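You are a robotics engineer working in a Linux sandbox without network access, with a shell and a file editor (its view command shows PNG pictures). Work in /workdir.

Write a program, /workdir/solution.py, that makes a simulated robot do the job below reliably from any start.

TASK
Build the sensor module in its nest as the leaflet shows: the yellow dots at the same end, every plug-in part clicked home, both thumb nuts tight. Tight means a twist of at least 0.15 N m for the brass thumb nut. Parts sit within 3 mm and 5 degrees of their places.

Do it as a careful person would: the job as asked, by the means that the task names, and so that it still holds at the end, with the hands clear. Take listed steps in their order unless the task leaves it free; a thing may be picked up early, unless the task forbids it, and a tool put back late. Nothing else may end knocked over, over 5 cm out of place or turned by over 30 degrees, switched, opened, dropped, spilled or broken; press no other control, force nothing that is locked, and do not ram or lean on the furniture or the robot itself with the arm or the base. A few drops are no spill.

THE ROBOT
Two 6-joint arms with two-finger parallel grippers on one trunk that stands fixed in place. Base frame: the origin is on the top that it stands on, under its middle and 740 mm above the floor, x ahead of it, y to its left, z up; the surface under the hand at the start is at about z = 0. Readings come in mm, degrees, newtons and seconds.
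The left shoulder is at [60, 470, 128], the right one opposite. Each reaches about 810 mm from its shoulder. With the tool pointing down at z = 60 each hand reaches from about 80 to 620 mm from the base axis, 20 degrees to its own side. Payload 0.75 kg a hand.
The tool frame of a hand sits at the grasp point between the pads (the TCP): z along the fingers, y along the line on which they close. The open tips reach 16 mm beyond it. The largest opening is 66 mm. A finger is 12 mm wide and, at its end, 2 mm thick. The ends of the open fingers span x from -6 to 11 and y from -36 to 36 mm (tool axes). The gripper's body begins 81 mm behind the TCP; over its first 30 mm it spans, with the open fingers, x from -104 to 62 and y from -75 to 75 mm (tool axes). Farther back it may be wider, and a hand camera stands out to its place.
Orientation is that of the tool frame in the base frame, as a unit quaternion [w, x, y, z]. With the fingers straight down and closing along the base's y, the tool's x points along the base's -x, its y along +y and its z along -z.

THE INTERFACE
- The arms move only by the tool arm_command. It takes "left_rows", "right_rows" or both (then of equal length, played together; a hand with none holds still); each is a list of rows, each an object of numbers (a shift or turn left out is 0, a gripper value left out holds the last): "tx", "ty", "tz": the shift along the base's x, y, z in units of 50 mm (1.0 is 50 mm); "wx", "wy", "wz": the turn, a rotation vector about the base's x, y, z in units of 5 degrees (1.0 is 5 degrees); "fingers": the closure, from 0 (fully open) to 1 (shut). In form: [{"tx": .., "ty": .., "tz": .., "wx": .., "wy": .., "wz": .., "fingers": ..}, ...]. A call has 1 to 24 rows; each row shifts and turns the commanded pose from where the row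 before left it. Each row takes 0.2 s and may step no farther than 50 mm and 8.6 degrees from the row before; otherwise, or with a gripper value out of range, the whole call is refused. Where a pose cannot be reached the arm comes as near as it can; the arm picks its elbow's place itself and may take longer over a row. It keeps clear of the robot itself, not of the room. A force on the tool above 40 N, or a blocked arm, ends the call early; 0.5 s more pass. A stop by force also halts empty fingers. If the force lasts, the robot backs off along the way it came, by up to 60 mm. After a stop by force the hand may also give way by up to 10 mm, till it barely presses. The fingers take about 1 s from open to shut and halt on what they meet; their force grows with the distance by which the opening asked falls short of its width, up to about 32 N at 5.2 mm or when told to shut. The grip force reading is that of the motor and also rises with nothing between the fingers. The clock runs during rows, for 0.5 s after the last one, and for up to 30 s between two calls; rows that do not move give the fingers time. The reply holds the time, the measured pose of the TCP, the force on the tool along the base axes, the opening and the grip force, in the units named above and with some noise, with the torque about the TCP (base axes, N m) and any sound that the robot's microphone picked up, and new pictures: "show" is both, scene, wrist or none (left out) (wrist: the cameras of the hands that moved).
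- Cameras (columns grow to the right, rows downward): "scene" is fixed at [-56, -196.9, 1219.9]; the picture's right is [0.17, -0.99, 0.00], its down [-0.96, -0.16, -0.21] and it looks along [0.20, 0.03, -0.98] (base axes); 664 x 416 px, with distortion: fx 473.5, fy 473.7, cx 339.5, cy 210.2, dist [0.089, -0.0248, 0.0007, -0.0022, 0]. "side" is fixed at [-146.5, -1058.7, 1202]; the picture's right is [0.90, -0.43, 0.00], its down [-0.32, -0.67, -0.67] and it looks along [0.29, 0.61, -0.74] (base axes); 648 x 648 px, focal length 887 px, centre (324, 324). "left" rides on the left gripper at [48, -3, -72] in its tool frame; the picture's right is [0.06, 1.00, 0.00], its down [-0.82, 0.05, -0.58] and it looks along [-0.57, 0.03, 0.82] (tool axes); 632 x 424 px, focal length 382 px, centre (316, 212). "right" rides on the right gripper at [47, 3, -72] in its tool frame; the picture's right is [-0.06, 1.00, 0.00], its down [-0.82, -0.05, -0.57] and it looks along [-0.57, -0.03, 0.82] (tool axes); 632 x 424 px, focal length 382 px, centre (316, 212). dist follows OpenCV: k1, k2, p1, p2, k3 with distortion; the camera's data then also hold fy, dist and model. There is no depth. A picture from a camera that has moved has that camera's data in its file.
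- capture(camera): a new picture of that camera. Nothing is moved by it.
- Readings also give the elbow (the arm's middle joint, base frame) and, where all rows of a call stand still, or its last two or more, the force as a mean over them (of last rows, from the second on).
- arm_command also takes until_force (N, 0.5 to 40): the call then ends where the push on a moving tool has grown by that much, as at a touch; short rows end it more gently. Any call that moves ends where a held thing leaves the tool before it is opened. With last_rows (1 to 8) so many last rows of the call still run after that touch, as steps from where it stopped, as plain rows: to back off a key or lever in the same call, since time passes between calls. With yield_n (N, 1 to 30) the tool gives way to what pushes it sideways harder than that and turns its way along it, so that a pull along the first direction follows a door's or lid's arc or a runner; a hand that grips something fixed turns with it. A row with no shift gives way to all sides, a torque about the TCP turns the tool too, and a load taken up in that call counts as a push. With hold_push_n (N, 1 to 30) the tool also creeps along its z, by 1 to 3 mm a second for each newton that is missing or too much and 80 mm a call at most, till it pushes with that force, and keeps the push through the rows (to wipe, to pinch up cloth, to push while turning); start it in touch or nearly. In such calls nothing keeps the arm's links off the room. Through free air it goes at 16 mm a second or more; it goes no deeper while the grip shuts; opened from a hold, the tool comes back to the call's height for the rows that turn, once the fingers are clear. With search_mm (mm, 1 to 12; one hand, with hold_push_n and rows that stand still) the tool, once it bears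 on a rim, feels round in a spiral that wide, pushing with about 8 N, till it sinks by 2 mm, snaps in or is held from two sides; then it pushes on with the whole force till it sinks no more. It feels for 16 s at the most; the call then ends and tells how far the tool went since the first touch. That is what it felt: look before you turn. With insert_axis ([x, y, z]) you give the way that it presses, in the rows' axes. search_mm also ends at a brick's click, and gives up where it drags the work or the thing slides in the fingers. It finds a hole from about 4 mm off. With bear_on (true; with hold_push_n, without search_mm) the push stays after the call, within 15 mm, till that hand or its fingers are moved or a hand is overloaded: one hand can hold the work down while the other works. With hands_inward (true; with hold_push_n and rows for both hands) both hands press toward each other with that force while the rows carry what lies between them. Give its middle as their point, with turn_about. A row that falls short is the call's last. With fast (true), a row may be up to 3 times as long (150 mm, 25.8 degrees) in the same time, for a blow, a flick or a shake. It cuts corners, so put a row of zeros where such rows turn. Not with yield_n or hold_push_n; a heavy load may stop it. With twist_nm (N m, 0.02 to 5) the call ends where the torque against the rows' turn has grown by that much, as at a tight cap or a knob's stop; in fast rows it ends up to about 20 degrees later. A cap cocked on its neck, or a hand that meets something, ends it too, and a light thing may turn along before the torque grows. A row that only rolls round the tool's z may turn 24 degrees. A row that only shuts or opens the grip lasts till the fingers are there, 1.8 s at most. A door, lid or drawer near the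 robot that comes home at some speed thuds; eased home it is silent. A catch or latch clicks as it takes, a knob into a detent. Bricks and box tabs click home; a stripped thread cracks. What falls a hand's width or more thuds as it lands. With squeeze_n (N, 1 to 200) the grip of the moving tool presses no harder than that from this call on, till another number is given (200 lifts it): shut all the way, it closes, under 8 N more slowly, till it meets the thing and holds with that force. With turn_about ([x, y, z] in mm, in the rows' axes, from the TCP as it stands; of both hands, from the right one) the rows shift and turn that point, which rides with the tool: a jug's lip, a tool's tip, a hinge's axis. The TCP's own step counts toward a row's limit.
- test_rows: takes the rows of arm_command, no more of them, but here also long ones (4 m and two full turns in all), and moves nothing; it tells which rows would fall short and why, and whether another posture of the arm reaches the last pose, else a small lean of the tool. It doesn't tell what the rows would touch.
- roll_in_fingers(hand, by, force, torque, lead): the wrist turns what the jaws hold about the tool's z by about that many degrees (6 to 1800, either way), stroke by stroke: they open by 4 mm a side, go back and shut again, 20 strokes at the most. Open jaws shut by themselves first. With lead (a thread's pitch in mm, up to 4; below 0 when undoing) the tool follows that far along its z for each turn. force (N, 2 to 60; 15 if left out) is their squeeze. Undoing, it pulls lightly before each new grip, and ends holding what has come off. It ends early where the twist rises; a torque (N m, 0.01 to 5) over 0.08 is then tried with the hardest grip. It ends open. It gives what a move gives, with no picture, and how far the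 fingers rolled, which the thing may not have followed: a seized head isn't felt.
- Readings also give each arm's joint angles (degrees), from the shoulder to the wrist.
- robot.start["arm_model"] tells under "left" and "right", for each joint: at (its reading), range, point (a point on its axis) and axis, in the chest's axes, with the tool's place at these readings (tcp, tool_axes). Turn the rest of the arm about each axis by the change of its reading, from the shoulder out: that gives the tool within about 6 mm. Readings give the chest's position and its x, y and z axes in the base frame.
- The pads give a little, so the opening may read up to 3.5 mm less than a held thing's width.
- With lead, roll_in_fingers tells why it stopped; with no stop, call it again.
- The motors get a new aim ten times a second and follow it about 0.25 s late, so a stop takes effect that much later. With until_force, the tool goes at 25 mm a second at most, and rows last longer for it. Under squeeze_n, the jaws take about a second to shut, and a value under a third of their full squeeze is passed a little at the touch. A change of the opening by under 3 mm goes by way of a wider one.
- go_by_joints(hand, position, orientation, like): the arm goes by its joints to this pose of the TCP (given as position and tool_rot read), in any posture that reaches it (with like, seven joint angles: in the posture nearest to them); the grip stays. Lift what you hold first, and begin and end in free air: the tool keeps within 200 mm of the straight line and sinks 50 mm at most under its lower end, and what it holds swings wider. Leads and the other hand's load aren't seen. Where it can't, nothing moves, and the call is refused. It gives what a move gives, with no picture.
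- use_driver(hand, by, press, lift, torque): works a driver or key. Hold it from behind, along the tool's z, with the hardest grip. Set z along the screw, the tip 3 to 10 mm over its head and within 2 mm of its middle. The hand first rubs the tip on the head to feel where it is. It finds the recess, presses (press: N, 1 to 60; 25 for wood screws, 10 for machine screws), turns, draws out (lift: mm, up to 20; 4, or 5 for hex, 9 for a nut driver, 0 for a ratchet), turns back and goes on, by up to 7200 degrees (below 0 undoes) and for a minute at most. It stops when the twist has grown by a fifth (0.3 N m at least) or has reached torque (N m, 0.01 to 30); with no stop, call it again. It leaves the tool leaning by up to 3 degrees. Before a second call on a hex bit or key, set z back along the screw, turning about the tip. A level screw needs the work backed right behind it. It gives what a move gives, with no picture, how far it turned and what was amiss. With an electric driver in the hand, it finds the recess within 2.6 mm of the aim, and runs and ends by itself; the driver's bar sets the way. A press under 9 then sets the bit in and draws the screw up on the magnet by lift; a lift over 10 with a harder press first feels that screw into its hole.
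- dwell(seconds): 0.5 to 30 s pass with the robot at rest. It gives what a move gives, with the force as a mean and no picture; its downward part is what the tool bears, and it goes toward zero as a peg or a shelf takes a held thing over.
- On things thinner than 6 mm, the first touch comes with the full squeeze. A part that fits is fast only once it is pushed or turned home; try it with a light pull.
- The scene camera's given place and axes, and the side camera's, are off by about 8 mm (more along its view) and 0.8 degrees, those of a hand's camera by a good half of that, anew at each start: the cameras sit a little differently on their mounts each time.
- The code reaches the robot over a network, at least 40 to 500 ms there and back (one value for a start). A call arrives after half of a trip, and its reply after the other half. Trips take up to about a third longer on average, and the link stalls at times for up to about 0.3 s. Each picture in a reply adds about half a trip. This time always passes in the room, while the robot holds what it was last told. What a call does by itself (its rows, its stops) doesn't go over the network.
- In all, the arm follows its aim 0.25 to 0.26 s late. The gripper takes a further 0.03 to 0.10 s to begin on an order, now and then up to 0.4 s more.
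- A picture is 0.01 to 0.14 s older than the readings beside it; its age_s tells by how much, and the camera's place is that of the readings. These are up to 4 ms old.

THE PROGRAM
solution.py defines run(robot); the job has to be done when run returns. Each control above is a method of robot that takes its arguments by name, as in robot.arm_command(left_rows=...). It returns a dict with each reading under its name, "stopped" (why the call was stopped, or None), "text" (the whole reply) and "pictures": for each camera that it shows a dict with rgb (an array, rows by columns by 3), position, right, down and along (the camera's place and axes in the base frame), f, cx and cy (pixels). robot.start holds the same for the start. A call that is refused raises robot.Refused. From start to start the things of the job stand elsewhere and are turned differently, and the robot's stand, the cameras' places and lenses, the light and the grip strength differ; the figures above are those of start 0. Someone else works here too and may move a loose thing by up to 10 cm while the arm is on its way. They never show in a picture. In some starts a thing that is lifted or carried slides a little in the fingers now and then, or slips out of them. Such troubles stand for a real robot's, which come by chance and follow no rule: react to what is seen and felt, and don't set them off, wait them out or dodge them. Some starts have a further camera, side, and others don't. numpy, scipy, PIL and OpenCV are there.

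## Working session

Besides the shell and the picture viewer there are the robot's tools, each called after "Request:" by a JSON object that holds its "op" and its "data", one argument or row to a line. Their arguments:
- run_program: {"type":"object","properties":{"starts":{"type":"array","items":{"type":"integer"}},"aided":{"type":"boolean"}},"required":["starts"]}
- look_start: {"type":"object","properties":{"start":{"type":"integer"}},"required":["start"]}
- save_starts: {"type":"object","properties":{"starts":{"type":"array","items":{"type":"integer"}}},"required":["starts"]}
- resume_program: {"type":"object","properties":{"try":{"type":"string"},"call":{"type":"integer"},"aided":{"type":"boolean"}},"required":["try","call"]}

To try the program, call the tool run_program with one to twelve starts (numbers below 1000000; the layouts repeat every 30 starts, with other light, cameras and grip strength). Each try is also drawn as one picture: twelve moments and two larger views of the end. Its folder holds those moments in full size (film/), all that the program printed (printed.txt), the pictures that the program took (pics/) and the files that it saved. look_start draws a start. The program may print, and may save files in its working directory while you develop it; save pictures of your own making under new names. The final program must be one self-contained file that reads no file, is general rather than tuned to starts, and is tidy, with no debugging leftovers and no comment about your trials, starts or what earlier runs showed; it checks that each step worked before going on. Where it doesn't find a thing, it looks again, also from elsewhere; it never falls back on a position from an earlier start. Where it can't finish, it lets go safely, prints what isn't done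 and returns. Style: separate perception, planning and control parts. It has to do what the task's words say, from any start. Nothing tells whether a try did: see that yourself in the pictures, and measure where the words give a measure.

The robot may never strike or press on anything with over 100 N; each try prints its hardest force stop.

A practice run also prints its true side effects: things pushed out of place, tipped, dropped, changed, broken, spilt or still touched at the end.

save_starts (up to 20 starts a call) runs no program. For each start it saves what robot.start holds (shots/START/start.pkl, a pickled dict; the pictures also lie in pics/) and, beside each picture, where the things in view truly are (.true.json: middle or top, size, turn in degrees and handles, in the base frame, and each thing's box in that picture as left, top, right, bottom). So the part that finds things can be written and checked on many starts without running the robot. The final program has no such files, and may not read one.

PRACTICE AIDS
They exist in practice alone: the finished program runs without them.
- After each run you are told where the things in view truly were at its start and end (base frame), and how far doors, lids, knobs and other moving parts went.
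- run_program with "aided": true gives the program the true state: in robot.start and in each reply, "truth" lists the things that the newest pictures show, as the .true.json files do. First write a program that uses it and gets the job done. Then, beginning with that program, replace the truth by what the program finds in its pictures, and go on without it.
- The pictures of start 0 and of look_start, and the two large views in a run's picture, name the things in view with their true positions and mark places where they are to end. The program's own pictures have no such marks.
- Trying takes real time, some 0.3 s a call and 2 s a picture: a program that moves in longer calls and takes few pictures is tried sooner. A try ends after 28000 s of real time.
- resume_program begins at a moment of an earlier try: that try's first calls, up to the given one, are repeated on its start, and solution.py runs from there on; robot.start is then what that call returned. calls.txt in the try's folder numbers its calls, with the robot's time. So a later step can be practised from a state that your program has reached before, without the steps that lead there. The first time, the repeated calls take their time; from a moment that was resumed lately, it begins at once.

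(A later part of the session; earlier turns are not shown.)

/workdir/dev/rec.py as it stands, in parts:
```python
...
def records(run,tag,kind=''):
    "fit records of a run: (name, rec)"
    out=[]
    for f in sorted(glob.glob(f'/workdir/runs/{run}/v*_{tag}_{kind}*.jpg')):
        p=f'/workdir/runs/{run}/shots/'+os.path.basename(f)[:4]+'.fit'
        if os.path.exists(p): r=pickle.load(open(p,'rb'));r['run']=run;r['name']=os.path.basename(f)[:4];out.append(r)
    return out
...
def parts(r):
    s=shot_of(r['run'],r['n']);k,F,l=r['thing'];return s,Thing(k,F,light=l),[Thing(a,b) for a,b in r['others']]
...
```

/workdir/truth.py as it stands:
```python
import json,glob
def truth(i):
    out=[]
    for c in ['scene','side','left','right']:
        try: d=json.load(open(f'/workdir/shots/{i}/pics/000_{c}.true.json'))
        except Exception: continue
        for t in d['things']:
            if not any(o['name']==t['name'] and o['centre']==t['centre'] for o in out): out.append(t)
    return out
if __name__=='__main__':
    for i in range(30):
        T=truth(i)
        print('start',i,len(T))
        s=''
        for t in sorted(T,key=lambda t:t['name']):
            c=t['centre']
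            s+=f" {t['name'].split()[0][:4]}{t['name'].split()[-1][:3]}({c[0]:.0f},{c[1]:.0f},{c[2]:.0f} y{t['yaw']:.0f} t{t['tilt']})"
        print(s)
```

```bash
cd /workdir; cat dev/t40.py dev/off.py dev/lg.py dev/sb.py dev/ins.py; ls runs | tail -30; df -h /workdir | tail -1; python3 truth.py | head -60
```

```text
from rec import *
def grad(rgb):
    g=np.log(cv2.GaussianBlur(rgb.astype(np.float32),(0,0),1)+20);gy,gx=np.gradient(g,axis=(0,1));m=np.sqrt((gx**2+gy**2).sum(2));return np.minimum(m,.06)
ims=[];lab=[]
for run in sorted(os.path.basename(d) for d in glob.glob('/workdir/runs/024*')):
    R=sorted(records(run,'hand')+records(run,'refit'),key=lambda r:r['name']);H={r['name'] for r in records(run,'hand')};prev=None;line=[]
    for r in R:
        if r['name'] not in H: prev=None;continue
        s,t,o=parts(r);v=s.view()
        if prev is not None and t.kind not in LARGE:
            s0,t0=prev;v0=s0.view();px=v0.project(t0.corners);m=np.zeros(v.hidden.shape,np.uint8);cv2.fillConvexPoly(m,cv2.convexHull(px.astype(np.int32)),1)
            m=cv2.dilate(m,np.ones((7,7)))>0;m&=~v0.hidden;a=grad(v0.rgb);b=grad(v.rgb);ys,xs=np.nonzero(m)
            sc=[np.corrcoef(a[ys,xs],b[(ys+d).clip(0,423),xs])[0,1] for d in range(-40,41)];d=int(np.argmax(sc))-40
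            line.append(f"{t.kind[:4]}{r['name'][1:]}:{d}({max(sc):.1f})")
            if abs(d)>=3 or max(sc)<.45: ims+=[over(v0,[],z=1),over(v,[],z=1)];lab+=[run[4:]+' '+r['name'],str(d)]
        prev=s,t
    print(run,' '.join(line))
sheet(ims[:48],8,labels=lab)
from lib import *
import os,re,json
_c=os.getcwd();os.chdir('/tmp');exec(open('/workdir/dev/harness.py').read());os.chdir(_c)
def job(run,n=None):
    ck=sorted(int(f[3:-4]) for f in os.listdir(f'/workdir/runs/{run}') if f.startswith('ck_'));return Un(open(f'/workdir/runs/{run}/ck_{n or ck[-1]}.pkl','rb')).load()
def shots(run,m):
    "call number -> Shot"
    W={int(a):float(b) for a,b in re.findall(r'^#(\d+) .*? w ([\d.]+) F',open(f'/workdir/runs/{run}/log.txt').read(),re.M)};out={}
    for f in sorted(glob.glob(f'/workdir/runs/{run}/pics/*_left.json')+glob.glob(f'/workdir/runs/{run}/pics/*_right.json')):
        n,side=os.path.basename(f)[:-5].split('_');n=int(n);out[n]=(f,side,W.get(n,66))
    return out
def load(m,entry):
    f,side,w=entry;p=json.load(open(f));p=p.get('camera',p);a=m.arms[side=='right'];p['rgb']=cv2.imread(f[:-5]+'.png')[...,::-1].copy()
    for k,al in (('f','focal'),): 
        if k not in p: p[k]=p[al]
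    return Shot(a,p,a.kinematics.solve(camera_frame(p)@inverse(a.given_mount),-5),w)
import sys,re
# lg.py run from_regex nlines [skip-th match]
L=open(f'/workdir/runs/{sys.argv[1]}/log.txt').read().split('\n');idx=[i for i,l in enumerate(L) if re.search(sys.argv[2],l)];i=idx[int(sys.argv[4]) if len(sys.argv)>4 else 0];out=[]
for l in L[i:]:
    l=re.sub(r'\s+',' ',l).replace('np.int64','').replace('arm_co ','').replace('[ ','[').replace(' ]',']').strip()
    if l.startswith('miss') and out: out[-1]+=' m'+' '.join(f'{float(x):.1f}' for x in l[6:-1].split()[:3]);continue
    if l.startswith(('File','~','^')) or not l: continue
    out.append(re.sub(r' v(\d+)_\S+jpg',r' v\1',l)[:230])
print('\n'.join(out[:int(sys.argv[3])]))
# python3 dev/sb.py run pattern [before] : context of setbacks
import sys,glob,re
for f in sorted(glob.glob(f'/workdir/runs/{sys.argv[1]}*/log.txt')):
    L=[re.sub(r'\s+',' ',l.replace('arm_co ','')).strip() for l in open(f)]
    L=[l for l in L if not l.startswith('miss') and not l.startswith('CHECK')]
    for i,l in enumerate(L):
        if l.startswith('SETBACK') and re.search(sys.argv[2],l):
            print('--',f.split('/')[-2]); n=int(sys.argv[3]) if len(sys.argv)>3 else 6
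            for m in L[max(0,i-n):i+1]: print(re.sub(r'_[a-z_]+\.jpg','',m)[:170])
# table of insertions
import sys,glob,re
rows=[]
for f in sorted(glob.glob(f'/workdir/runs/{sys.argv[1]}*/log.txt')):
    L=[re.sub(r'\s+',' ',l).strip() for l in open(f)];cur=None;run=f.split('/')[-2].split('start')[1]
    for i,l in enumerate(L):
        if l.startswith('====='): kind=' '.join(l.split()[1:3]) if 'card' in l else l.split()[1];moves=0
        if l.startswith('plan'):
            moves+=1;cur=None
            if 'final' in l: w=l.split();cur=dict(kind=kind,run=run,arm=w[1][0],ang=w[3],tilt=re.search(r'tilt(\S+)',l)[1],moves=moves,ev=[]);rows.append(cur)
        if cur:
            if l.startswith('fit sight'): cur['ev'].append('s'+re.search(r'sup0?(\S+)',l)[1])
            if l.startswith('#') and ' r20 ' in l and cur['ev']: cur['ev'].append('rub')
            if l.startswith('ENTER'): cur['ev'].append(('+' if 'True' in l else '-')+re.sub(r'\[ ','[',l[l.index('['):]))
            if 'heard' in l: cur['ev'].append(l.split('heard:')[1].strip()[:8].upper())
            if l.startswith('fit confirm'): cur['ev'].append('c'+re.search(r'sup0?(\S+)',l)[1]+(' T'+L[i+1].split('tilt ')[1].split()[0] if 'tilt ' in L[i+1] else ''));cur=None
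            elif l.startswith('SETBACK'): cur['ev'].append('!'+l[8:][-22:]);cur=None
for r in sorted(rows,key=lambda r:r['kind'].split()[-1]):
    if len(sys.argv)<3 or re.search(sys.argv[2],r['kind']): print(r['kind'][:4],r['run'],r['arm'],r['ang'],'t'+r['tilt'],'m%d'%r['moves'],' '.join(r['ev'])[:170])
015_start2
015_start27
015_start4
015_start7
016_start4
017_start4
018_start4
019_start1
019_start10
019_start4
019_start9
020_start1
020_start10
020_start4
020_start9
021_start1
021_start4
021_start9
022_start4
023_start13
023_start4
023_start9
024_start0
024_start1
024_start3
024_start4
024_start5
024_start6
024_start7
024_start8
/dev/vda        252G  4.5G   77G   6% /
start 0 16
 bladfus(381,-90,5 y113 t90) bladfus(146,-94,5 y145 t90) bluecar(301,308,25 y-92 t0) brasnut(387,301,16 y164 t0) brasnut(352,180,16 y-28 t0) circboa(89,-280,5 y-172 t0) cleacov(415,-524,28 y-89 t0) redcar(237,159,25 y-92 t0) relarel(164,-147,16 y-65 t0) spacspa(430,93,7 y147 t0) spacspa(168,64,7 y-165 t0) spacspa(284,397,7 y35 t0) spacspa(475,244,7 y-13 t0) termplu(244,280,15 y59 t90) termplu(62,175,12 y-12 t0) yellcar(239,259,25 y-92 t0)
start 1 16
 bladfus(222,344,5 y78 t90) bladfus(359,14,5 y161 t90) bluecar(250,255,25 y-90 t0) brasnut(462,82,8 y147 t0) brasnut(368,-69,8 y111 t0) circboa(22,-265,5 y-149 t0) cleacov(330,-477,28 y-88 t0) redcar(190,105,25 y-90 t0) relarel(335,277,24 y-129 t0) spacspa(533,148,7 y42 t0) spacspa(368,-157,7 y98 t0) spacspa(72,197,7 y-34 t0) spacspa(302,-200,7 y-21 t0) termplu(332,172,20 y94 t0) termplu(346,138,20 y50 t0) yellcar(190,205,25 y-90 t0)
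start 2 16
 bladfus(331,408,5 y-10 t90) bladfus(365,-1,5 y73 t90) bluecar(300,305,25 y-90 t0) brasnut(482,275,8 y168 t0) brasnut(394,234,16 y113 t0) circboa(47,-293,5 y24 t0) cleacov(374,-397,28 y-93 t0) redcar(240,155,25 y-90 t0) relarel(181,383,16 y19 t0) spacspa(71,68,7 y140 t0) spacspa(239,208,16 y0 t1) spacspa(231,113,6 y3 t90) spacspa(166,231,7 y40 t0) termplu(367,289,20 y148 t0) termplu(355,224,20 y-169 t0) yellcar(240,255,25 y-90 t0)
start 3 16
 bladfus(210,186,13 y104 t90) bladfus(373,-72,5 y137 t90) bluecar(243,368,25 y-95 t0) brasnut(486,298,8 y171 t0) brasnut(362,91,8 y135 t0) circboa(8,-250,5 y92 t0) cleacov(340,-293,28 y96 t0) redcar(169,224,25 y-95 t0) relarel(197,282,24 y-32 t4) spacspa(313,140,7 y76 t0) spacspa(371,453,7 y19 t0) spacspa(418,104,7 y147 t0) spacspa(307,-38,7 y-153 t0) termplu(301,304,20 y-9 t0) termplu(284,150,7 y102 t90) yellcar(179,323,25 y-95 t0)
start 4 16
 bladfus(355,390,13 y108 t90) bladfus(394,132,5 y42 t90) bluecar(300,405,25 y-90 t0) brasnut(409,363,16 y61 t0) brasnut(331,326,16 y-68 t0) circboa(44,-223,7 y26 t2) cleacov(473,-395,28 y0 t0) redcar(240,255,25 y-90 t0) relarel(515,471,16 y93 t0) spacspa(334,-41,7 y-155 t0) spacspa(292,520,7 y117 t0) spacspa(182,-21,7 y-134 t0) spacspa(110,50,7 y40 t0) termplu(131,330,12 y131 t0) termplu(161,237,12 y-7 t0) yellcar(240,355,25 y-90 t0)
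start 5 16
 bladfus(210,486,5 y5 t90) bladfus(469,52,5 y-33 t90) bluecar(300,405,25 y-90 t0) brasnut(477,342,8 y101 t0) brasnut(575,223,8 y-47 t0) circboa(100,-292,14 y-161 t6) cleacov(480,-366,28 y-175 t0) redcar(240,255,25 y-90 t0) relarel(310,471,7 y65 t90) spacspa(432,390,6 y-93 t90) spacspa(80,226,7 y-130 t0) spacspa(384,-65,7 y-112 t0) spacspa(253,492,7 y59 t0) termplu(382,470,7 y101 t90) termplu(300,305,21 y-90 t0) yellcar(240,355,25 y-90 t0)
start 6 16
 bladfus(470,209,5 y78 t90) bladfus(384,-15,5 y131 t90) bluecar(300,405,25 y-90 t0) brasnut(353,439,16 y157 t0) brasnut(387,317,16 y81 t0) circboa(104,-301,5 y-156 t0) cleacov(411,-203,28 y-108 t0) redcar(240,255,25 y-90 t0) relarel(193,506,16 y83 t0) spacspa(409,191,7 y-46 t0) spacspa(373,76,7 y65 t0) spacspa(458,74,7 y149 t0) spacspa(418,56,7 y69 t0) termplu(93,338,12 y-88 t0) termplu(91,251,12 y-177 t0) yellcar(240,355,25 y-90 t0)
start 7 16
 bladfus(405,242,5 y-43 t90) bladfus(390,42,5 y5 t90) bluecar(300,505,25 y-90 t0) brasnut(396,475,16 y-90 t0) brasnut(440,420,12 y-84 t90) circboa(107,-205,5 y100 t0) cleacov(348,-303,28 y-91 t0) redcar(240,355,25 y-90 t0) relarel(150,202,16 y-10 t0) spacspa(158,641,7 y-118 t0) spacspa(95,346,7 y-66 t0) spacspa(231,583,7 y-100 t0) spacspa(294,564,7 y-123 t0) termplu(366,439,20 y-88 t0) termplu(165,278,12 y29 t0) yellcar(240,455,25 y-90 t0)
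start 8 16
 bladfus(509,359,5 y-106 t90) bladfus(377,101,5 y95 t90) bluecar(300,405,25 y-90 t0) brasnut(270,501,8 y-119 t0) brasnut(472,255,8 y8 t0) circboa(62,-316,5 y-166 t0) cleacov(359,-305,28 y-94 t0) redcar(240,255,25 y-90 t0) relarel(564,229,16 y165 t0) spacspa(264,438,15 y158 t0) spacspa(16,267,7 y52 t0) spacspa(120,88,7 y-14 t0) spacspa(351,161,7 y-129 t0) termplu(229,322,20 y-167 t2) termplu(326,291,20 y-32 t0) yellcar(240,355,25 y-90 t0)
start 9 16
 bladfus(524,368,5 y164 t90) bladfus(139,125,5 y-116 t90) bluecar(290,410,25 y-88 t0) brasnut(502,313,8 y-148 t0) brasnut(415,156,8 y87 t0) circboa(108,-274,5 y-111 t0) cleacov(380,-162,28 y88 t0) redcar(236,258,25 y-88 t0) relarel(396,420,24 y56 t0) spacspa(248,477,7 y-2 t0) spacspa(440,287,7 y-132 t0) spacspa(439,-28,7 y42 t0) spacspa(369,76,7 y153 t0) termplu(292,360,21 y-88 t0) termplu(409,196,12 y63 t0) yellcar(232,358,25 y-88 t0)
start 10 16
 bladfus(484,357,5 y155 t90) bladfus(369,-179,5 y-112 t90) bluecar(300,305,25 y-90 t0) brasnut(524,216,8 y-144 t0) brasnut(438,63,8 y-44 t0) circboa(72,-217,5 y-86 t0) cleacov(399,-423,28 y103 t0) redcar(240,155,25 y-90 t0) relarel(98,22,16 y117 t0) spacspa(440,113,7 y-26 t0) spacspa(174,-39,7 y167 t0) spacspa(447,-22,7 y-104 t0) spacspa(351,85,7 y-178 t0) termplu(320,240,20 y2 t9) termplu(383,180,20 y35 t0) yellcar(240,255,25 y-90 t0)
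start 11 16
 bladfus(92,75,5 y91 t90) bladfus(92,211,5 y-162 t90) bluecar(250,355,25 y-90 t0) brasnut(446,358,8 y116 t0) brasnut(421,206,8 y35 t0) circboa(194,-275,5 y-6 t0) cleacov(379,-332,28 y-107 t0) redcar(190,205,25 y-90 t0) relarel(410,132,16 y-148 t0) spacspa(418,314,7 y-112 t0) spacspa(343,283,15 y-59 t0) spacspa(3,262,7 y36 t0) spacspa(365,7,7 y162 t0) termplu(284,305,20 y-114 t0) termplu(220,142,7 y63 t90) yellcar(190,305,25 y-90 t0)
start 12 16
 bladfus(93,170,5 y137 t90) bladfus(308,322,15 y-106 t99) bluecar(300,405,25 y-90 t0) brasnut(409,342,16 y-107 t0) brasnut(372,298,16 y-173 t0) circboa(79,-285,5 y42 t0) cleacov(378,-404,28 y-85 t0) redcar(240,255,25 y-90 t0) relarel(389,174,16 y24 t0) spacspa(489,319,7 y21 t0) spacspa(263,221,15 y159 t0) spacspa(348,414,15 y140 t0) spacspa(404,489,7 y28 t0) termplu(300,355,21 y-90 t0) termplu(151,350,12 y58 t0) yellcar(240,355,25 y-90 t0)
start 13 16
 bladfus(549,480,5 y143 t90) bladfus(384,114,5 y-40 t90) bluecar(298,495,25 y-91 t0) brasnut(440,586,8 y-36 t0) brasnut(535,420,8 y-94 t0) circboa(95,-150,5 y11 t0) cleacov(465,-288,28 y-68 t0) redcar(235,346,25 y-91 t0) relarel(371,396,24 y-125 t0) spacspa(347,602,7 y74 t0) spacspa(577,403,7 y95 t0) spacspa(374,195,7 y-116 t0) spacspa(178,551,7 y-77 t0) termplu(261,597,12 y-152 t0) termplu(363,440,20 y59 t3) yellcar(237,446,25 y-91 t0)
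start 14 16
 bladfus(351,282,5 y-19 t90) bladfus(382,516,13 y-30 t90) bluecar(300,505,25 y-90 t0) brasnut(590,442,8 y98 t0) brasnut(439,361,12 y89 t90) circboa(138,-229,17 y-53 t19) cleacov(451,-228,28 y85 t0) redcar(240,355,25 y-90 t0) relarel(343,576,7 y65 t90) spacspa(513,581,7 y121 t0) spacspa(112,303,7 y135 t0) spacspa(409,405,15 y18 t0) spacspa(452,424,7 y106 t0) termplu(394,439,20 y-54 t0) termplu(294,386,20 y-117 t0) yellcar(240,455,25 y-90 t0)
start 15 16
 bladfus(396,216,13 y135 t90) bladfus(419,285,13 y121 t90) bluecar(322,313,25 y-91 t0) brasnut(421,323,16 y-112 t0) brasnut(361,72,8 y-50 t0) circboa(207,-520,17 y-121 t6) cleacov(458,-472,28 y-54 t0) redcar(260,164,25 y-91 t0) relarel(382,137,24 y60 t0) spacspa(183,250,7 y11 t0) spacspa(105,-25,7 y133 t0) spacspa(153,183,7 y41 t0) spacspa(83,310,7 y60 t0) termplu(349,239,15 y138 t90) termplu(311,104,12 y-131 t0) yellcar(261,264,25 y-91 t0)
start 16 16
 bladfus(359,354,10 y-173 t94) bladfus(104,62,5 y44 t90) bluecar(221,414,25 y-83 t0) brasnut(505,271,8 y113 t0) brasnut(422,243,8 y96 t0) circboa(67,-265,12 y173 t18) cleacov(449,-338,28 y176 t0) redcar(180,258,25 y-83 t0) relarel(364,49,16 y-69 t0) spacspa(106,149,7 y70 t0) spacspa(514,318,7 y-44 t0) spacspa(178,152,7 y-95 t0) spacspa(395,157,7 y84 t0) termplu(295,401,20 y117 t0) termplu(311,349,20 y-49 t0) yellcar(168,358,25 y-83 t0)
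start 17 16
 bladfus(354,-74,5 y107 t90) bladfus(179,222,7 y2 t102) bluecar(281,288,25 y-92 t0) brasnut(463,257,8 y118 t0) brasnut(353,126,16 y90 t0) circboa(78,-281,15 y-24 t21) cleacov(390,-314,28 y-90 t0) redcar(215,141,25 y-92 t0) relarel(446,67,16 y-62 t0) spacspa(392,-61,7 y89 t0) spacspa(367,271,15 y-70 t0) spacspa(142,-167,7 y119 t0) spacspa(223,172,15 y-22 t0) termplu(347,416,12 y17 t0) termplu(277,188,21 y-92 t0) yellcar(219,240,25 y-92 t0)
start 18 16
 bladfus(415,143,13 y-157 t90) bladfus(108,-27,5 y42 t90) bluecar(301,295,25 y-90 t0) brasnut(560,206,8 y-180 t0) brasnut(467,183,8 y-115 t0) circboa(236,-441,15 y-113 t8) cleacov(459,-518,28 y74 t0) redcar(241,145,25 y-90 t0) relarel(507,312,16 y-41 t0) spacspa(178,219,7 y62 t0) spacspa(403,294,15 y168 t0) spacspa(427,45,7 y76 t0) spacspa(413,-104,7 y-67 t0) termplu(325,229,20 y36 t2) termplu(377,76,14 y-11 t90) yellcar(241,245,25 y-90 t0)
start 19 16
 bladfus(337,496,5 y173 t90) bladfus(465,496,5 y-130 t90) bluecar(300,405,25 y-90 t0) brasnut(348,448,11 y163 t53) brasnut(506,302,8 y122 t0) circboa(195,-278,10 y44 t0) cleacov(424,-334,28 y-97 t0) redcar(240,255,25 y-90 t0) relarel(226,477,16 y138 t0) spacspa(395,101,7 y18 t0) spacspa(183,83,7 y-51 t0) spacspa(391,150,7 y-68 t0) spacspa(89,291,7 y-46 t0) termplu(300,355,21 y-90 t0) termplu(324,265,20 y-114 t0) yellcar(240,355,25 y-90 t0)
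start 20 16
 bladfus(269,331,13 y-78 t90) bladfus(144,367,5 y-172 t90) bluecar(186,306,25 y-94 t0) brasnut(496,184,8 y-19 t0) brasnut(324,63,8 y0 t0) circboa(320,-208,8 y-65 t3) cleacov(431,-488,28 y59 t0) redcar(116,160,25 y-94 t0) relarel(343,109,16 y-13 t0) spacspa(137,128,15 y-91 t0) spacspa(64,90,7 y-136 t0) spacspa(385,-11,7 y-13 t0) spacspa(338,12,7 y38 t0) termplu(221,295,20 y-19 t0) termplu(221,173,20 y-54 t0) yellcar(123,260,25 y-94 t0)
start 21 16
 bladfus(322,451,7 y-79 t101) bladfus(517,308,5 y-109 t90) bluecar(300,405,25 y-90 t0) brasnut(403,415,16 y105 t0) brasnut(388,238,16 y-153 t0) circboa(173,-326,7 y170 t2) cleacov(400,-236,28 y-76 t0) redcar(240,255,25 y-90 t0) relarel(343,298,24 y78 t0) spacspa(103,316,7 y-108 t0) spacspa(350,488,7 y86 t0) spacspa(103,39,7 y95 t0) spacspa(274,240,15 y-175 t0) termplu(190,351,12 y-93 t0) termplu(190,219,12 y-116 t0) yellcar(240,355,25 y-90 t0)
start 22 16
 bladfus(382,100,5 y-90 t90) bladfus(101,318,5 y-149 t90) bluecar(276,343,25 y-90 t0) brasnut(333,215,16 y-131 t0) brasnut(489,156,8 y-22 t0) circboa(303,-369,12 y-87 t19) cleacov(386,-552,28 y94 t0) redcar(215,193,25 y-90 t0) relarel(501,222,16 y108 t0) spacspa(262,127,7 y153 t0) spacspa(52,216,7 y69 t0) spacspa(287,173,15 y-93 t0) spacspa(365,361,15 y-158 t0) termplu(257,269,20 y-37 t0) termplu(319,123,14 y-168 t90) yellcar(215,293,25 y-90 t0)
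start 23 16
 bladfus(360,136,5 y-13 t90) bladfus(392,412,13 y0 t90) bluecar(300,405,25 y-90 t0) brasnut(265,489,8 y88 t0) brasnut(572,334,8 y-159 t0) circboa(141,-271,5 y138 t0) cleacov(497,-274,28 y172 t0) redcar(240,255,25 y-90 t0) relarel(124,229,16 y27 t0) spacspa(51,150,7 y-140 t0) spacspa(161,350,7 y148 t0) spacspa(400,-24,7 y-42 t0) spacspa(376,28,7 y-45 t0) termplu(314,471,14 y1 t90) termplu(291,285,20 y171 t2) yellcar(240,355,25 y-90 t0)
start 24 16
 bladfus(493,208,5 y20 t90) bladfus(357,-137,5 y-72 t90) bluecar(218,300,25 y-80 t0) brasnut(280,275,16 y-110 t0) brasnut(318,-1,8 y-168 t0) circboa(96,-189,5 y-107 t0) cleacov(447,-504,28 y-45 t0) redcar(186,141,25 y-80 t0) relarel(396,209,7 y167 t90) spacspa(188,113,15 y107 t0) spacspa(149,61,7 y-146 t0) spacspa(400,-97,7 y121 t0) spacspa(74,-41,7 y-5 t0) termplu(178,207,20 y107 t0) termplu(236,201,21 y-80 t0) yellcar(168,240,25 y-80 t0)
start 25 16
 bladfus(135,65,5 y-5 t90) bladfus(399,-124,5 y58 t90) bluecar(301,402,25 y-88 t0) brasnut(513,208,8 y-105 t0) brasnut(456,162,8 y-115 t0) circboa(148,-274,5 y-68 t0) cleacov(502,-398,28 y157 t0) redcar(248,250,25 y-88 t0) relarel(314,485,14 y-179 t90) spacspa(480,446,7 y-148 t0) spacspa(358,-28,7 y-24 t0) spacspa(411,417,15 y-82 t0) spacspa(283,375,15 y163 t0) termplu(339,347,15 y-8 t90) termplu(257,191,7 y-107 t90) yellcar(244,350,25 y-88 t0)
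start 26 16
 bladfus(46,98,5 y78 t90) bladfus(550,268,5 y-29 t90) bluecar(300,405,25 y-90 t0) brasnut(563,389,8 y-58 t0) brasnut(477,305,8 y47 t0) circboa(110,-247,5 y-73 t0) cleacov(515,-345,28 y136 t0) redcar(240,255,25 y-90 t0) relarel(423,64,16 y-26 t0) spacspa(92,318,7 y56 t0) spacspa(274,502,7 y-22 t0) spacspa(486,470,7 y52 t0) spacspa(414,316,15 y-97 t0) termplu(321,332,20 y16 t0) termplu(372,189,7 y-129 t90) yellcar(240,355,25 y-90 t0)
start 27 16
 bladfus(102,14,5 y14 t90) bladfus(407,63,5 y158 t90) bluecar(345,374,25 y-90 t0) brasnut(419,372,16 y162 t0) brasnut(452,222,16 y48 t0) circboa(109,-228,5 y-124 t0) cleacov(392,-195,28 y-72 t0) redcar(285,224,25 y-90 t0) relarel(154,346,16 y129 t0) spacspa(134,269,7 y-134 t0) spacspa(226,290,7 y-151 t0) spacspa(346,11,7 y124 t0) spacspa(182,-42,7 y-124 t0) termplu(372,407,20 y-51 t0) termplu(345,274,21 y-90 t0) yellcar(285,324,25 y-90 t0)
start 28 16
 bladfus(139,176,5 y77 t90) bladfus(361,-135,5 y109 t90) bluecar(300,305,25 y-90 t0) brasnut(409,239,16 y-36 t0) brasnut(396,185,16 y-90 t0) circboa(279,-353,17 y-2 t34) cleacov(451,-507,28 y86 t0) redcar(240,155,25 y-90 t0) relarel(440,6,16 y112 t0) spacspa(410,74,7 y175 t0) spacspa(409,280,15 y-13 t0) spacspa(178,2,7 y170 t0) spacspa(432,-73,7 y-49 t0) termplu(244,381,12 y123 t0) termplu(82,129,12 y-30 t0) yellcar(240,255,25 y-90 t0)
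start 29 16
 bladfus(367,397,5 y163 t90) bladfus(176,-53,5 y-106 t90) bluecar(300,305,25 y-90 t0) brasnut(373,286,16 y149 t0) brasnut(387,240,16 y-51 t0) circboa(400,-239,5 y78 t0) cleacov(456,-502,28 y-28 t0) redcar(240,155,25 y-90 t0) relarel(154,235,16 y-138 t0) spacspa(383,33,7 y-155 t0) spacspa(358,-18,7 y-112 t0) spacspa(552,228,7 y-151 t0) spacspa(284,363,7 y150 t0) termplu(321,272,20 y156 t3) termplu(55,71,12 y-132 t0) yellcar(240,255,25 y-90 t0)
```

```bash
cd /workdir; grep -h SETBACK runs/024*/log.txt | cut -c1-90 | sort | uniq -c | sort -rn; grep -c "left the tool" runs/0{1,2}*/log.txt | grep -v ':0'; python3 dev/sb.py 024 'left the tool' 7 | cut -c1-150 | head -70
```

```text
      5 SETBACK no grasp brings the fuse to its place
      4 SETBACK the yellow card isn't where it was seen
      4 SETBACK the place of the fuse isn't seen
      4 SETBACK the blue card isn't where it was seen
      3 SETBACK the yellow card has shifted too far in the fingers
      3 SETBACK the spacer isn't where it was seen
      3 SETBACK the red card has shifted too far in the fingers
      3 SETBACK the place of the board isn't seen
      3 SETBACK the fingers closed to 0 mm on the yellow card
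      2 SETBACK the place of the relay isn't seen
      2 SETBACK the place of the plug isn't seen
      2 SETBACK the blue card has shifted too far in the fingers
      1 SETBACK the spacer has shifted too far in the fingers
      1 SETBACK the right arm stopped: stopped in row 9 (right hand): the held thing left the tool
      1 SETBACK the relay doesn't sit right
      1 SETBACK the red card isn't where it was seen
      1 SETBACK the place of the nut isn't seen
      1 SETBACK the nut has slipped
      1 SETBACK the nut has shifted too far in the fingers
      1 SETBACK the nut doesn't go in
      1 SETBACK the left arm stopped: stopped in row 13 (left hand): the force on the tool passed 
      1 SETBACK the left arm stopped: stopped in row 1 (left hand): the held thing left the tool; 
      1 SETBACK the fuse doesn't sit right
      1 SETBACK the fingers closed to 0 mm on the red card
      1 SETBACK the blue card has slipped
      1 SETBACK [ 267. -152.   96.] is out of reach
runs/015_start2/log.txt:2
runs/021_start4/log.txt:2
runs/024_start1/log.txt:2
runs/024_start5/log.txt:2
-- 024_start1
#113 t252.2 r r2 [ 21.6 -255.1 33.9] w 42.7 F [-1. 2. 6.]
#114 t253.2 r r2 [ 21.6 -254.8 20.1] w 42.8 F [-2. 1. 12.]
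#115 t254.3 r r1 [ 21.6 -254.1 19.8] w 27.7 F [-0. -4. 12.]
#116 t256.0 r r5 [ 21.7 -255.5 48.1] w 27.7 F [ 0. 0. -12.]
fit hand board sup0.70 n831 [ 0.7 -0. -0.4 -0.4 0.1 -0.5] v030
TRUE [22.0, -266.0, 33.0] tilt 1 yaw -149.0 [28.0, 38.0]
#117 t258.8 r r24 [ 34.2 -238.7 127.1] w 0.0 F [ 0. 12. -0.] stopped in row 9 (right hand): the held thing left the tool; the commanded pose is now th
SETBACK the right arm stopped: stopped in row 9 (right hand): the held thing left the tool; the commanded pose is now the measured one
-- 024_start5
ENTER (0, 0) True [ 5.4 -1.5 3.6]
#266 t557.0 l r2 [279.2 43. 79.3] w 24.8 F [-12. 9. 4.]
#267 t558.0 l r2 [279.4 43.4 79.4] w 24.8 F [-1. -9. 18.]
#268 t559.0 l r2 [279.6 43.8 79.1] w 24.8 F [-3. -6. 20.]
#269 t560.0 l r2 [279.9 44.5 78.3] w 25.1 F [-4. -3. 20.]
#270 t561.1 l r2 [278.5 50. 70.8] w 0.0 F [ 0. -8. 25.]
#271 t561.9 l r2 [282.4 55.4 61.7] w 0.0 F [0. 1. 2.] stopped in row 1 (left hand): the held thing left the tool; the commanded pose is now the measur
SETBACK the left arm stopped: stopped in row 1 (left hand): the held thing left the tool; the commanded pose is now the measured one
```

```bash
cd /workdir; python3 dev/sb.py 024_start0 'out of reach' 8; python3 dev/ins.py 024 'relay|plug|card|fuse' | cut -c1-150
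```

```text
-- 024_start0
#239 t569.4 l r2 [242.9 257.5 63.4] w 41.9 F [ 1. -4. 6.]
#240 t570.6 l r2 [243. 257.5 61.6] w 41.9 F [ 2. -3. 6.]
#241 t571.8 l r2 [242.5 256.5 42.1] w 41.9 F [ 3. -4. 6.]
#242 t573.0 l r2 [242.9 256.8 40.7] w 41.9 F [ 5. -14. -5.]
#243 t574.4 l r1 [242.7 257.4 40.7] w 27.3 F [ 6. -12. 1.]
#244 t576.0 l r4 [242.8 257.3 71.5] w 27.3 F [-1. 3. -9.]
fit hand yellow card sup0.52 n76 [ 2. 0.1 -0.1 -0.4 -13. 0.4] v070
TRUE [240.0, 261.0, 55.0] tilt 1 yaw -92.0 [40.0, 71.0]
SETBACK [ 267. -152. 96.] is out of reach
red  0 l -20 t20,20 m1 s.52 rub +[1.2 -1.4 1.8] SNAP c.44 T0
blue 0 l 20 t20,20 m1 s.59 !too far in the fingers
blue 0 r 0 t0,0 m5 !sn't where it was seen
blue 0 r -10 t10,10 m8 !sn't where it was seen
yell 0 l -30 t30,30 m1 !. 96.] is out of reach
yell 0 r 0 t0,0 m5 s.40 !too far in the fingers
yell 0 r 0 t0,0 m9 !sn't where it was seen
red  1 r -10 t10,10 m1 s.63 rub +[-0.4 -0.6 3. ] SNAP c.55 T0
blue 1 r 0 t0,0 m2 s.65 +[0.5 0.5 2.3] SNAP c.58 T1
yell 1 r 0 t0,0 m2 !sn't where it was seen
yell 1 r 10 t10,10 m5 !sn't where it was seen
yell 1 r -10 t10,10 m7 s.66 rub -[1.8 1.4 4.8] +[0.5 -0.6 2.5] SNAP c.48 T1
red  3 l -10 t10,10 m1 s.47 +[0.2 0.1 3. ] SNAP c.46 T1
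blue 3 l -10 t10,10 m1 s.32 !too far in the fingers
blue 3 r 0 t0,0 m5 !sn't where it was seen
blue 3 r 10 t10,10 m8 !sn't where it was seen
yell 3 l -20 t20,20 m1 s.42 rub +[0.4 -1.5 1.9] SNAP c.51 T1
red  4 l 0 t0,0 m1 s.59 rub SNAP +[1.5 -0.7 0.1] c.58 T1
blue 4 l 0 t0,0 m1 s.47 +[0.3 0.6 -0.6] SNAP c.61 T2
yell 4 l 10 t10,10 m1 s.50 !too far in the fingers
yell 4 r 0 t0,0 m4 ! mm on the yellow card
red  5 l 0 t0,0 m1 s.54 rub SNAP +[0.4 -0.4 -1.3] c.55 T1
blue 5 l 0 t0,0 m1 s.55 +[0.2 0.2 2.4] SNAP c.56 T1
yell 5 l 10 t10,10 m1 s.58 !too far in the fingers
red  6 l 0 t0,0 m1 s.47 !too far in the fingers
red  6 l 0 t0,0 m5 !sn't where it was seen
red  6 r 0 t0,0 m7 !o 0 mm on the red card
blue 6 l 10 t10,10 m1 s.53 rub +[-0.4 0. 1.3] SNAP c.61 T0
yell 6 l -10 t10,10 m1 s.58 +[-0.4 -0. 3.2] SNAP c.44 T1
red  7 l 10 t10,10 m1 s.52 +[0.2 0.2 2.1] SNAP c.57 T0
blue 7 l 0 t0,0 m1 s.55 +[0.2 0.3 1. ] SNAP c.57 T0
yell 7 l 0 t0,0 m2 !sn't where it was seen
yell 7 l -10 t10,10 m5 ! mm on the yellow card
yell 7 r -10 t10,10 m7 s.42 +[0. 0.2 1.3] SNAP c.45 T1
red  8 l 0 t0,0 m1 s.47 !too far in the fingers
red  8 l 0 t0,0 m5 s.50 !too far in the fingers
red  8 l 0 t0,0 m9 s.60 rub +[0.5 -1.9 -0.2] SNAP c.58 T1
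blue 8 l 0 t0,0 m1 ! blue card has slipped
blue 8 l 0 t0,0 m3 s.61 +[-0.7 -0.2 1.6] SNAP c.55 T1
yell 8 l 10 t10,10 m1 s.41 rub +[0.7 -0.8 3.4] SNAP c.45 T0
fuse 0 l 42 t48,42 m2 s.48 rub +[2.2 -1. 2.9] SNAP c.46 T0
fuse 0 l -48 t42,48 m2 s.28 rub +[1.1 -2.6 4.1] SNAP c.43 T0
fuse 1 l 42 t48,42 m1 s.00 !of the fuse isn't seen
fuse 1 l 42 t48,42 m3 s.00 !of the fuse isn't seen
fuse 1 l 42 t48,42 m6 s.00 !of the fuse isn't seen
fuse 1 l 42 t48,42 m1 s.00 !of the fuse isn't seen
fuse 3 l 48 t42,48 m1 s.55 +[0.4 -1.1 2.9] SNAP c.40 T0
fuse 3 l 42 t48,42 m2 s.50 +[-0.7 -0.5 2.2] SNAP c.48 T3
fuse 4 l 48 t42,48 m1 s.58 rub +[-1.4 0. 2.8] SNAP c.55 T1
fuse 4 l 42 t48,42 m1 s.55 +[0.8 -1. 3.1] SNAP c.59 T1
fuse 5 l -48 t42,48 m1 s.32 rub +[2.4 -2. 3.7] rub +[5.4 -1.5 3.6] !s now the measured one
fuse 6 l 42 t48,42 m2 s.56 +[0.1 -0.3 3.2] SNAP c.56 T1
fuse 6 l 42 t48,42 m2 s.56 rub +[-0.7 -0.6 3.2] SNAP c.57 T1
fuse 7 l 42 t48,42 m2 s.48 +[-0.4 -0.1 3.1] SNAP c.53 T1
fuse 7 l 42 t48,42 m2 s.55 +[0.5 -0.3 1.1] rub +[-3. -2.2 0.3] +[0.3 -1.8 0.1] c.04 T90
fuse 8 l 48 t42,48 m1 s.56 rub +[0.2 -2. 2.8] SNAP c.50 T1
fuse 8 l -48 t42,48 m1 s.26 rub +[-0.2 -1.6 2.9] SNAP c.46 T0
plug 0 r 10 t10,10 m2 s.41 rub +[-0.7 0.7 3.5] SNAP c.44 T1
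plug 0 l 30 t30,30 m1 s.62 rub SNAP +[1.6 -2.2 2.2] c.58 T0
plug 3 l 10 t10,10 m1 s.32 rub +[-0.1 -1.4 2. ] SNAP c.42 T1
plug 3 r 10 t10,10 m3 s.50 rub +[0.6 -0.4 3.3] SNAP c.42 T0
plug 4 l 20 t20,20 m1 s.41 rub +[1.2 -1.7 2.1] SNAP c.69 T1
plug 4 l 10 t10,10 m1 s.45 +[-0. 0.7 1.7] SNAP c.37 T0
plug 5 l 0 t0,0 m1 s.14 !of the plug isn't seen
plug 5 l 0 t0,0 m3 s.15 !of the plug isn't seen
plug 6 l 0 t0,0 m1 s.58 rub +[0.9 -0.3 3.4] SNAP c.58 T0
plug 6 r 0 t0,0 m2 s.57 rub +[1.2 -0.1 2.3] SNAP c.47 T1
plug 7 l 0 t0,0 m1 s.45 rub -[1.2 -3.7 11.8] rub +[1.6 3.6 3.1] rub +[4.9 -3.2 4.1] rub +[0.4 -1.3 2.4] SNAP c.64 T3
plug 7 l 0 t0,0 m1 s.69 rub +[1.4 -1.7 1.9] SNAP c.55 T0
plug 8 l 10 t10,10 m1 s.33 rub +[0.8 -1.8 1.7] SNAP c.48 T1
plug 8 l -10 t10,10 m1 s.64 SNAP +[-0.3 0.6 -0.7] c.73 T0
rela 0 r 0 t0,0 m1 s.41 rub +[-0.4 0.9 2.7] SNAP c.51 T1
rela 1 l 20 t20,20 m1 s.49 +[0.6 0.2 1.4] SNAP c.23 T7
rela 1 r 0 t10,0 m2 s.16 !f the relay isn't seen
rela 1 r 0 t0,0 m4 s.18 !f the relay isn't seen
rela 3 l 10 t11,10 m1 s.49 +[0.3 -0.1 3.2] SNAP c.65 T1
rela 4 l 0 t0,0 m1 s.51 rub +[0.7 -0.4 1.7] SNAP c.70 T1
rela 5 l 0 t0,0 m2 s.50 +[-0.7 0.1 2.2] SNAP c.67 T2
rela 6 l 0 t0,0 m2 s.56 +[0.1 0.1 2.2] SNAP c.71 T1
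rela 7 l 0 t0,0 m1 s.54 +[0.6 0.2 2.9] SNAP c.72 T1
rela 8 l -10 t10,10 m1 s.57 rub +[1.2 -1.4 2.6] SNAP c.77 T2
```

```bash
cd /workdir; python3 dev/ins.py 024 'nut|board|cover' | cut -c1-170; cd dev; cat > t41.py <<'E'
from rec import *
for run in sorted(os.path.basename(d) for d in glob.glob('/workdir/runs/024*')):
    H=records(run,'hand');out=[]
    for r in records(run,'sight'):
        s,t,o=parts(r);h=[x for x in H if x['n']==r['n']]
        out.append(f"{h[0]['thing'][0][:4] if h else '-'}{s.arm.side[0]}{s.reading[2]:.0f}")
    print(run,' '.join(out))
E
python3 t41.py
```

```text
boar 0 r -20 t20,20 m1 s.59 rub +[0.4 -0.5 0.3] c.44 T0
boar 1 r -10 t10,10 m1 !s now the measured one
boar 1 r -10 t10,10 m2 s.65 +[-0.2 -0.2 0.8] c.53 T0
boar 3 r 10 t10,10 m1 s.00 !f the board isn't seen
boar 3 r 0 t0,0 m3 s.28 rub -[2. 4.1 8.2] +[0.2 -0. 1.1] c.62 T0
boar 4 r 10 t8,10 m1 s.00 !f the board isn't seen
boar 4 l 0 t1,0 m3 s.72 +[-0.2 -0.6 1. ] c.61 T0
boar 5 l 0 t0,0 m2 s.69 +[0.5 -0.6 1.8] c.58 T0
boar 6 l 0 t0,0 m2 s.72 +[0.5 0. 1.1] c.60 T0
boar 7 r 20 t20,20 m1 s.19 !f the board isn't seen
boar 7 l 0 t1,0 m3 s.72 +[-0.3 -0.4 1.7] c.65 T0
boar 8 l 0 t0,0 m2 s.69 +[-0.2 -0.6 1.2] c.61 T0
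cove 0 r 0 t0,0 m1 s.58 +[0.3 0.1 11.2] c.62 T0
cove 3 r 0 t0,0 m1 s.55 rub +[0.1 0.1 8.3] c.65 T0
cove 4 r -10 t10,10 m1 s.50 +[0.3 0.8 8.7] c.64 T0
cove 6 r 0 t0,0 m1 s.58 +[0.6 0.6 10.7] c.42 T0
cove 7 r -20 t20,20 m1 s.57 +[1. -0.3 5.9] c.50 T0
cove 8 r 0 t0,0 m1 s.62 +[1. -0.8 11. ] c.42 T0
nut 0 l 0 t0,0 m1 s.36 +[0.7 -0.7 0.4] c.69 T0
nut 0 r 0 t0,0 m2 s.31 rub +[1.1 2.8 1. ] c.70 T0
nut 3 l 0 t0,0 m1 s.54 +[0.2 0. 0.9] c.63 T0
nut 3 r -20 t20,20 m1 s.17 ! of the nut isn't seen
nut 3 r 0 t0,0 m3 s.43 +[0.2 -0.6 0.4] c.68 T0
nut 4 l 0 t0,0 m1 s.39 +[-0.4 -0.1 0.9] c.67 T0
nut 4 l 20 t20,20 m1 s.44 +[-0.1 -1. 2.2] c.87 T0
nut 6 l 0 t0,0 m1 s.51 +[0.2 0.1 1.3] c.66 T0
nut 6 l 20 t21,20 m1 s.27 +[0.6 0.3 2.6] rub -[0.7 -3.9 8. ] rub -[2. -8.1 7.5] rub !s now the measured one
nut 6 r 0 t0,0 m3 s.40 +[0.2 1.3 0.9] c.64 T0
nut 7 l 0 t0,0 m1 s.50 rub +[0.8 -2.5 3. ] c.66 T0
nut 7 l 0 t0,0 m2 s.37 +[0.2 0.2 1.6] c.66 T0
nut 8 l 10 t10,10 m1 s.39 rub -[-1.1 0. 5. ] rub -[-1.3 1.2 5.8] rub -[-1.8 -1.6 6.2] rub -[-1.6 2.3 6.7] rub -[-0.7 0.5 7.2] rub -[-3.8 1.9 7.7] +[0.1 -0.9 3.7] rub -[-1
nut 8 l 0 t0,0 m3 s.47 !too far in the fingers
nut 8 l 0 t0,0 m5 !the nut has slipped
nut 8 r 0 t0,0 m2 s.34 +[-0.1 0.5 0.6] c.67 T0
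024_start0 spacl60 spacl52 spacr110 spacr111 boarr76 red l48 bluel53 yellr121 relar90 fusel93 fusel101 plugr64 plugl41 -r85 nutl72 -l74 nutr118 -r118
024_start1 spacr95 spacr94 spacr121 spacr127 boarr103 red r105 bluer116 yellr114 relal49 relar108 relar96 fusel87 fusel87 fusel87 fusel92
024_start3 spacl84 spacl80 spacl50 spacl50 boarr97 boarr87 red l63 bluel67 yelll63 relal72 fusel115 fusel115 plugl90 plugr112 -r79 nutl94 -l95 nutr102 nutr115 -r115
024_start4 spacr46 spacl88 spacr109 spacr78 spacl45 boarr77 boarl68 red l59 bluel52 yelll79 relal70 fusel119 fusel119 plugl105 plugl57 -r35 nutl99 -l100 nutl37 -r100
024_start5 spacl82 spacr44 spacl45 spacr89 boarl68 red l57 bluel51 yelll80 relal67 fusel114 plugl85 plugl84
024_start6 spacl110 spacl77 spacl47 spacl46 boarl69 red l30 bluel70 yelll61 relal66 fusel115 fusel119 plugl87 plugr88 -r58 nutl99 -l100 nutl36 nutr101 -r101
024_start7 spacl102 spacl103 spacl52 spacl53 boarr54 boarl97 red l83 bluel86 yellr57 relal97 fusel133 fusel135 plugl109 plugl77 -r38 nutl118 -l119 nutl48 -r74
024_start8 spacl92 spacl79 spacl53 spacr90 boarl70 red l25 red l35 red l61 bluel54 yelll64 relal80 fusel120 fusel120 plugl97 plugl54 -r56 nutl84 nutl101 nutr101 -r100
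```

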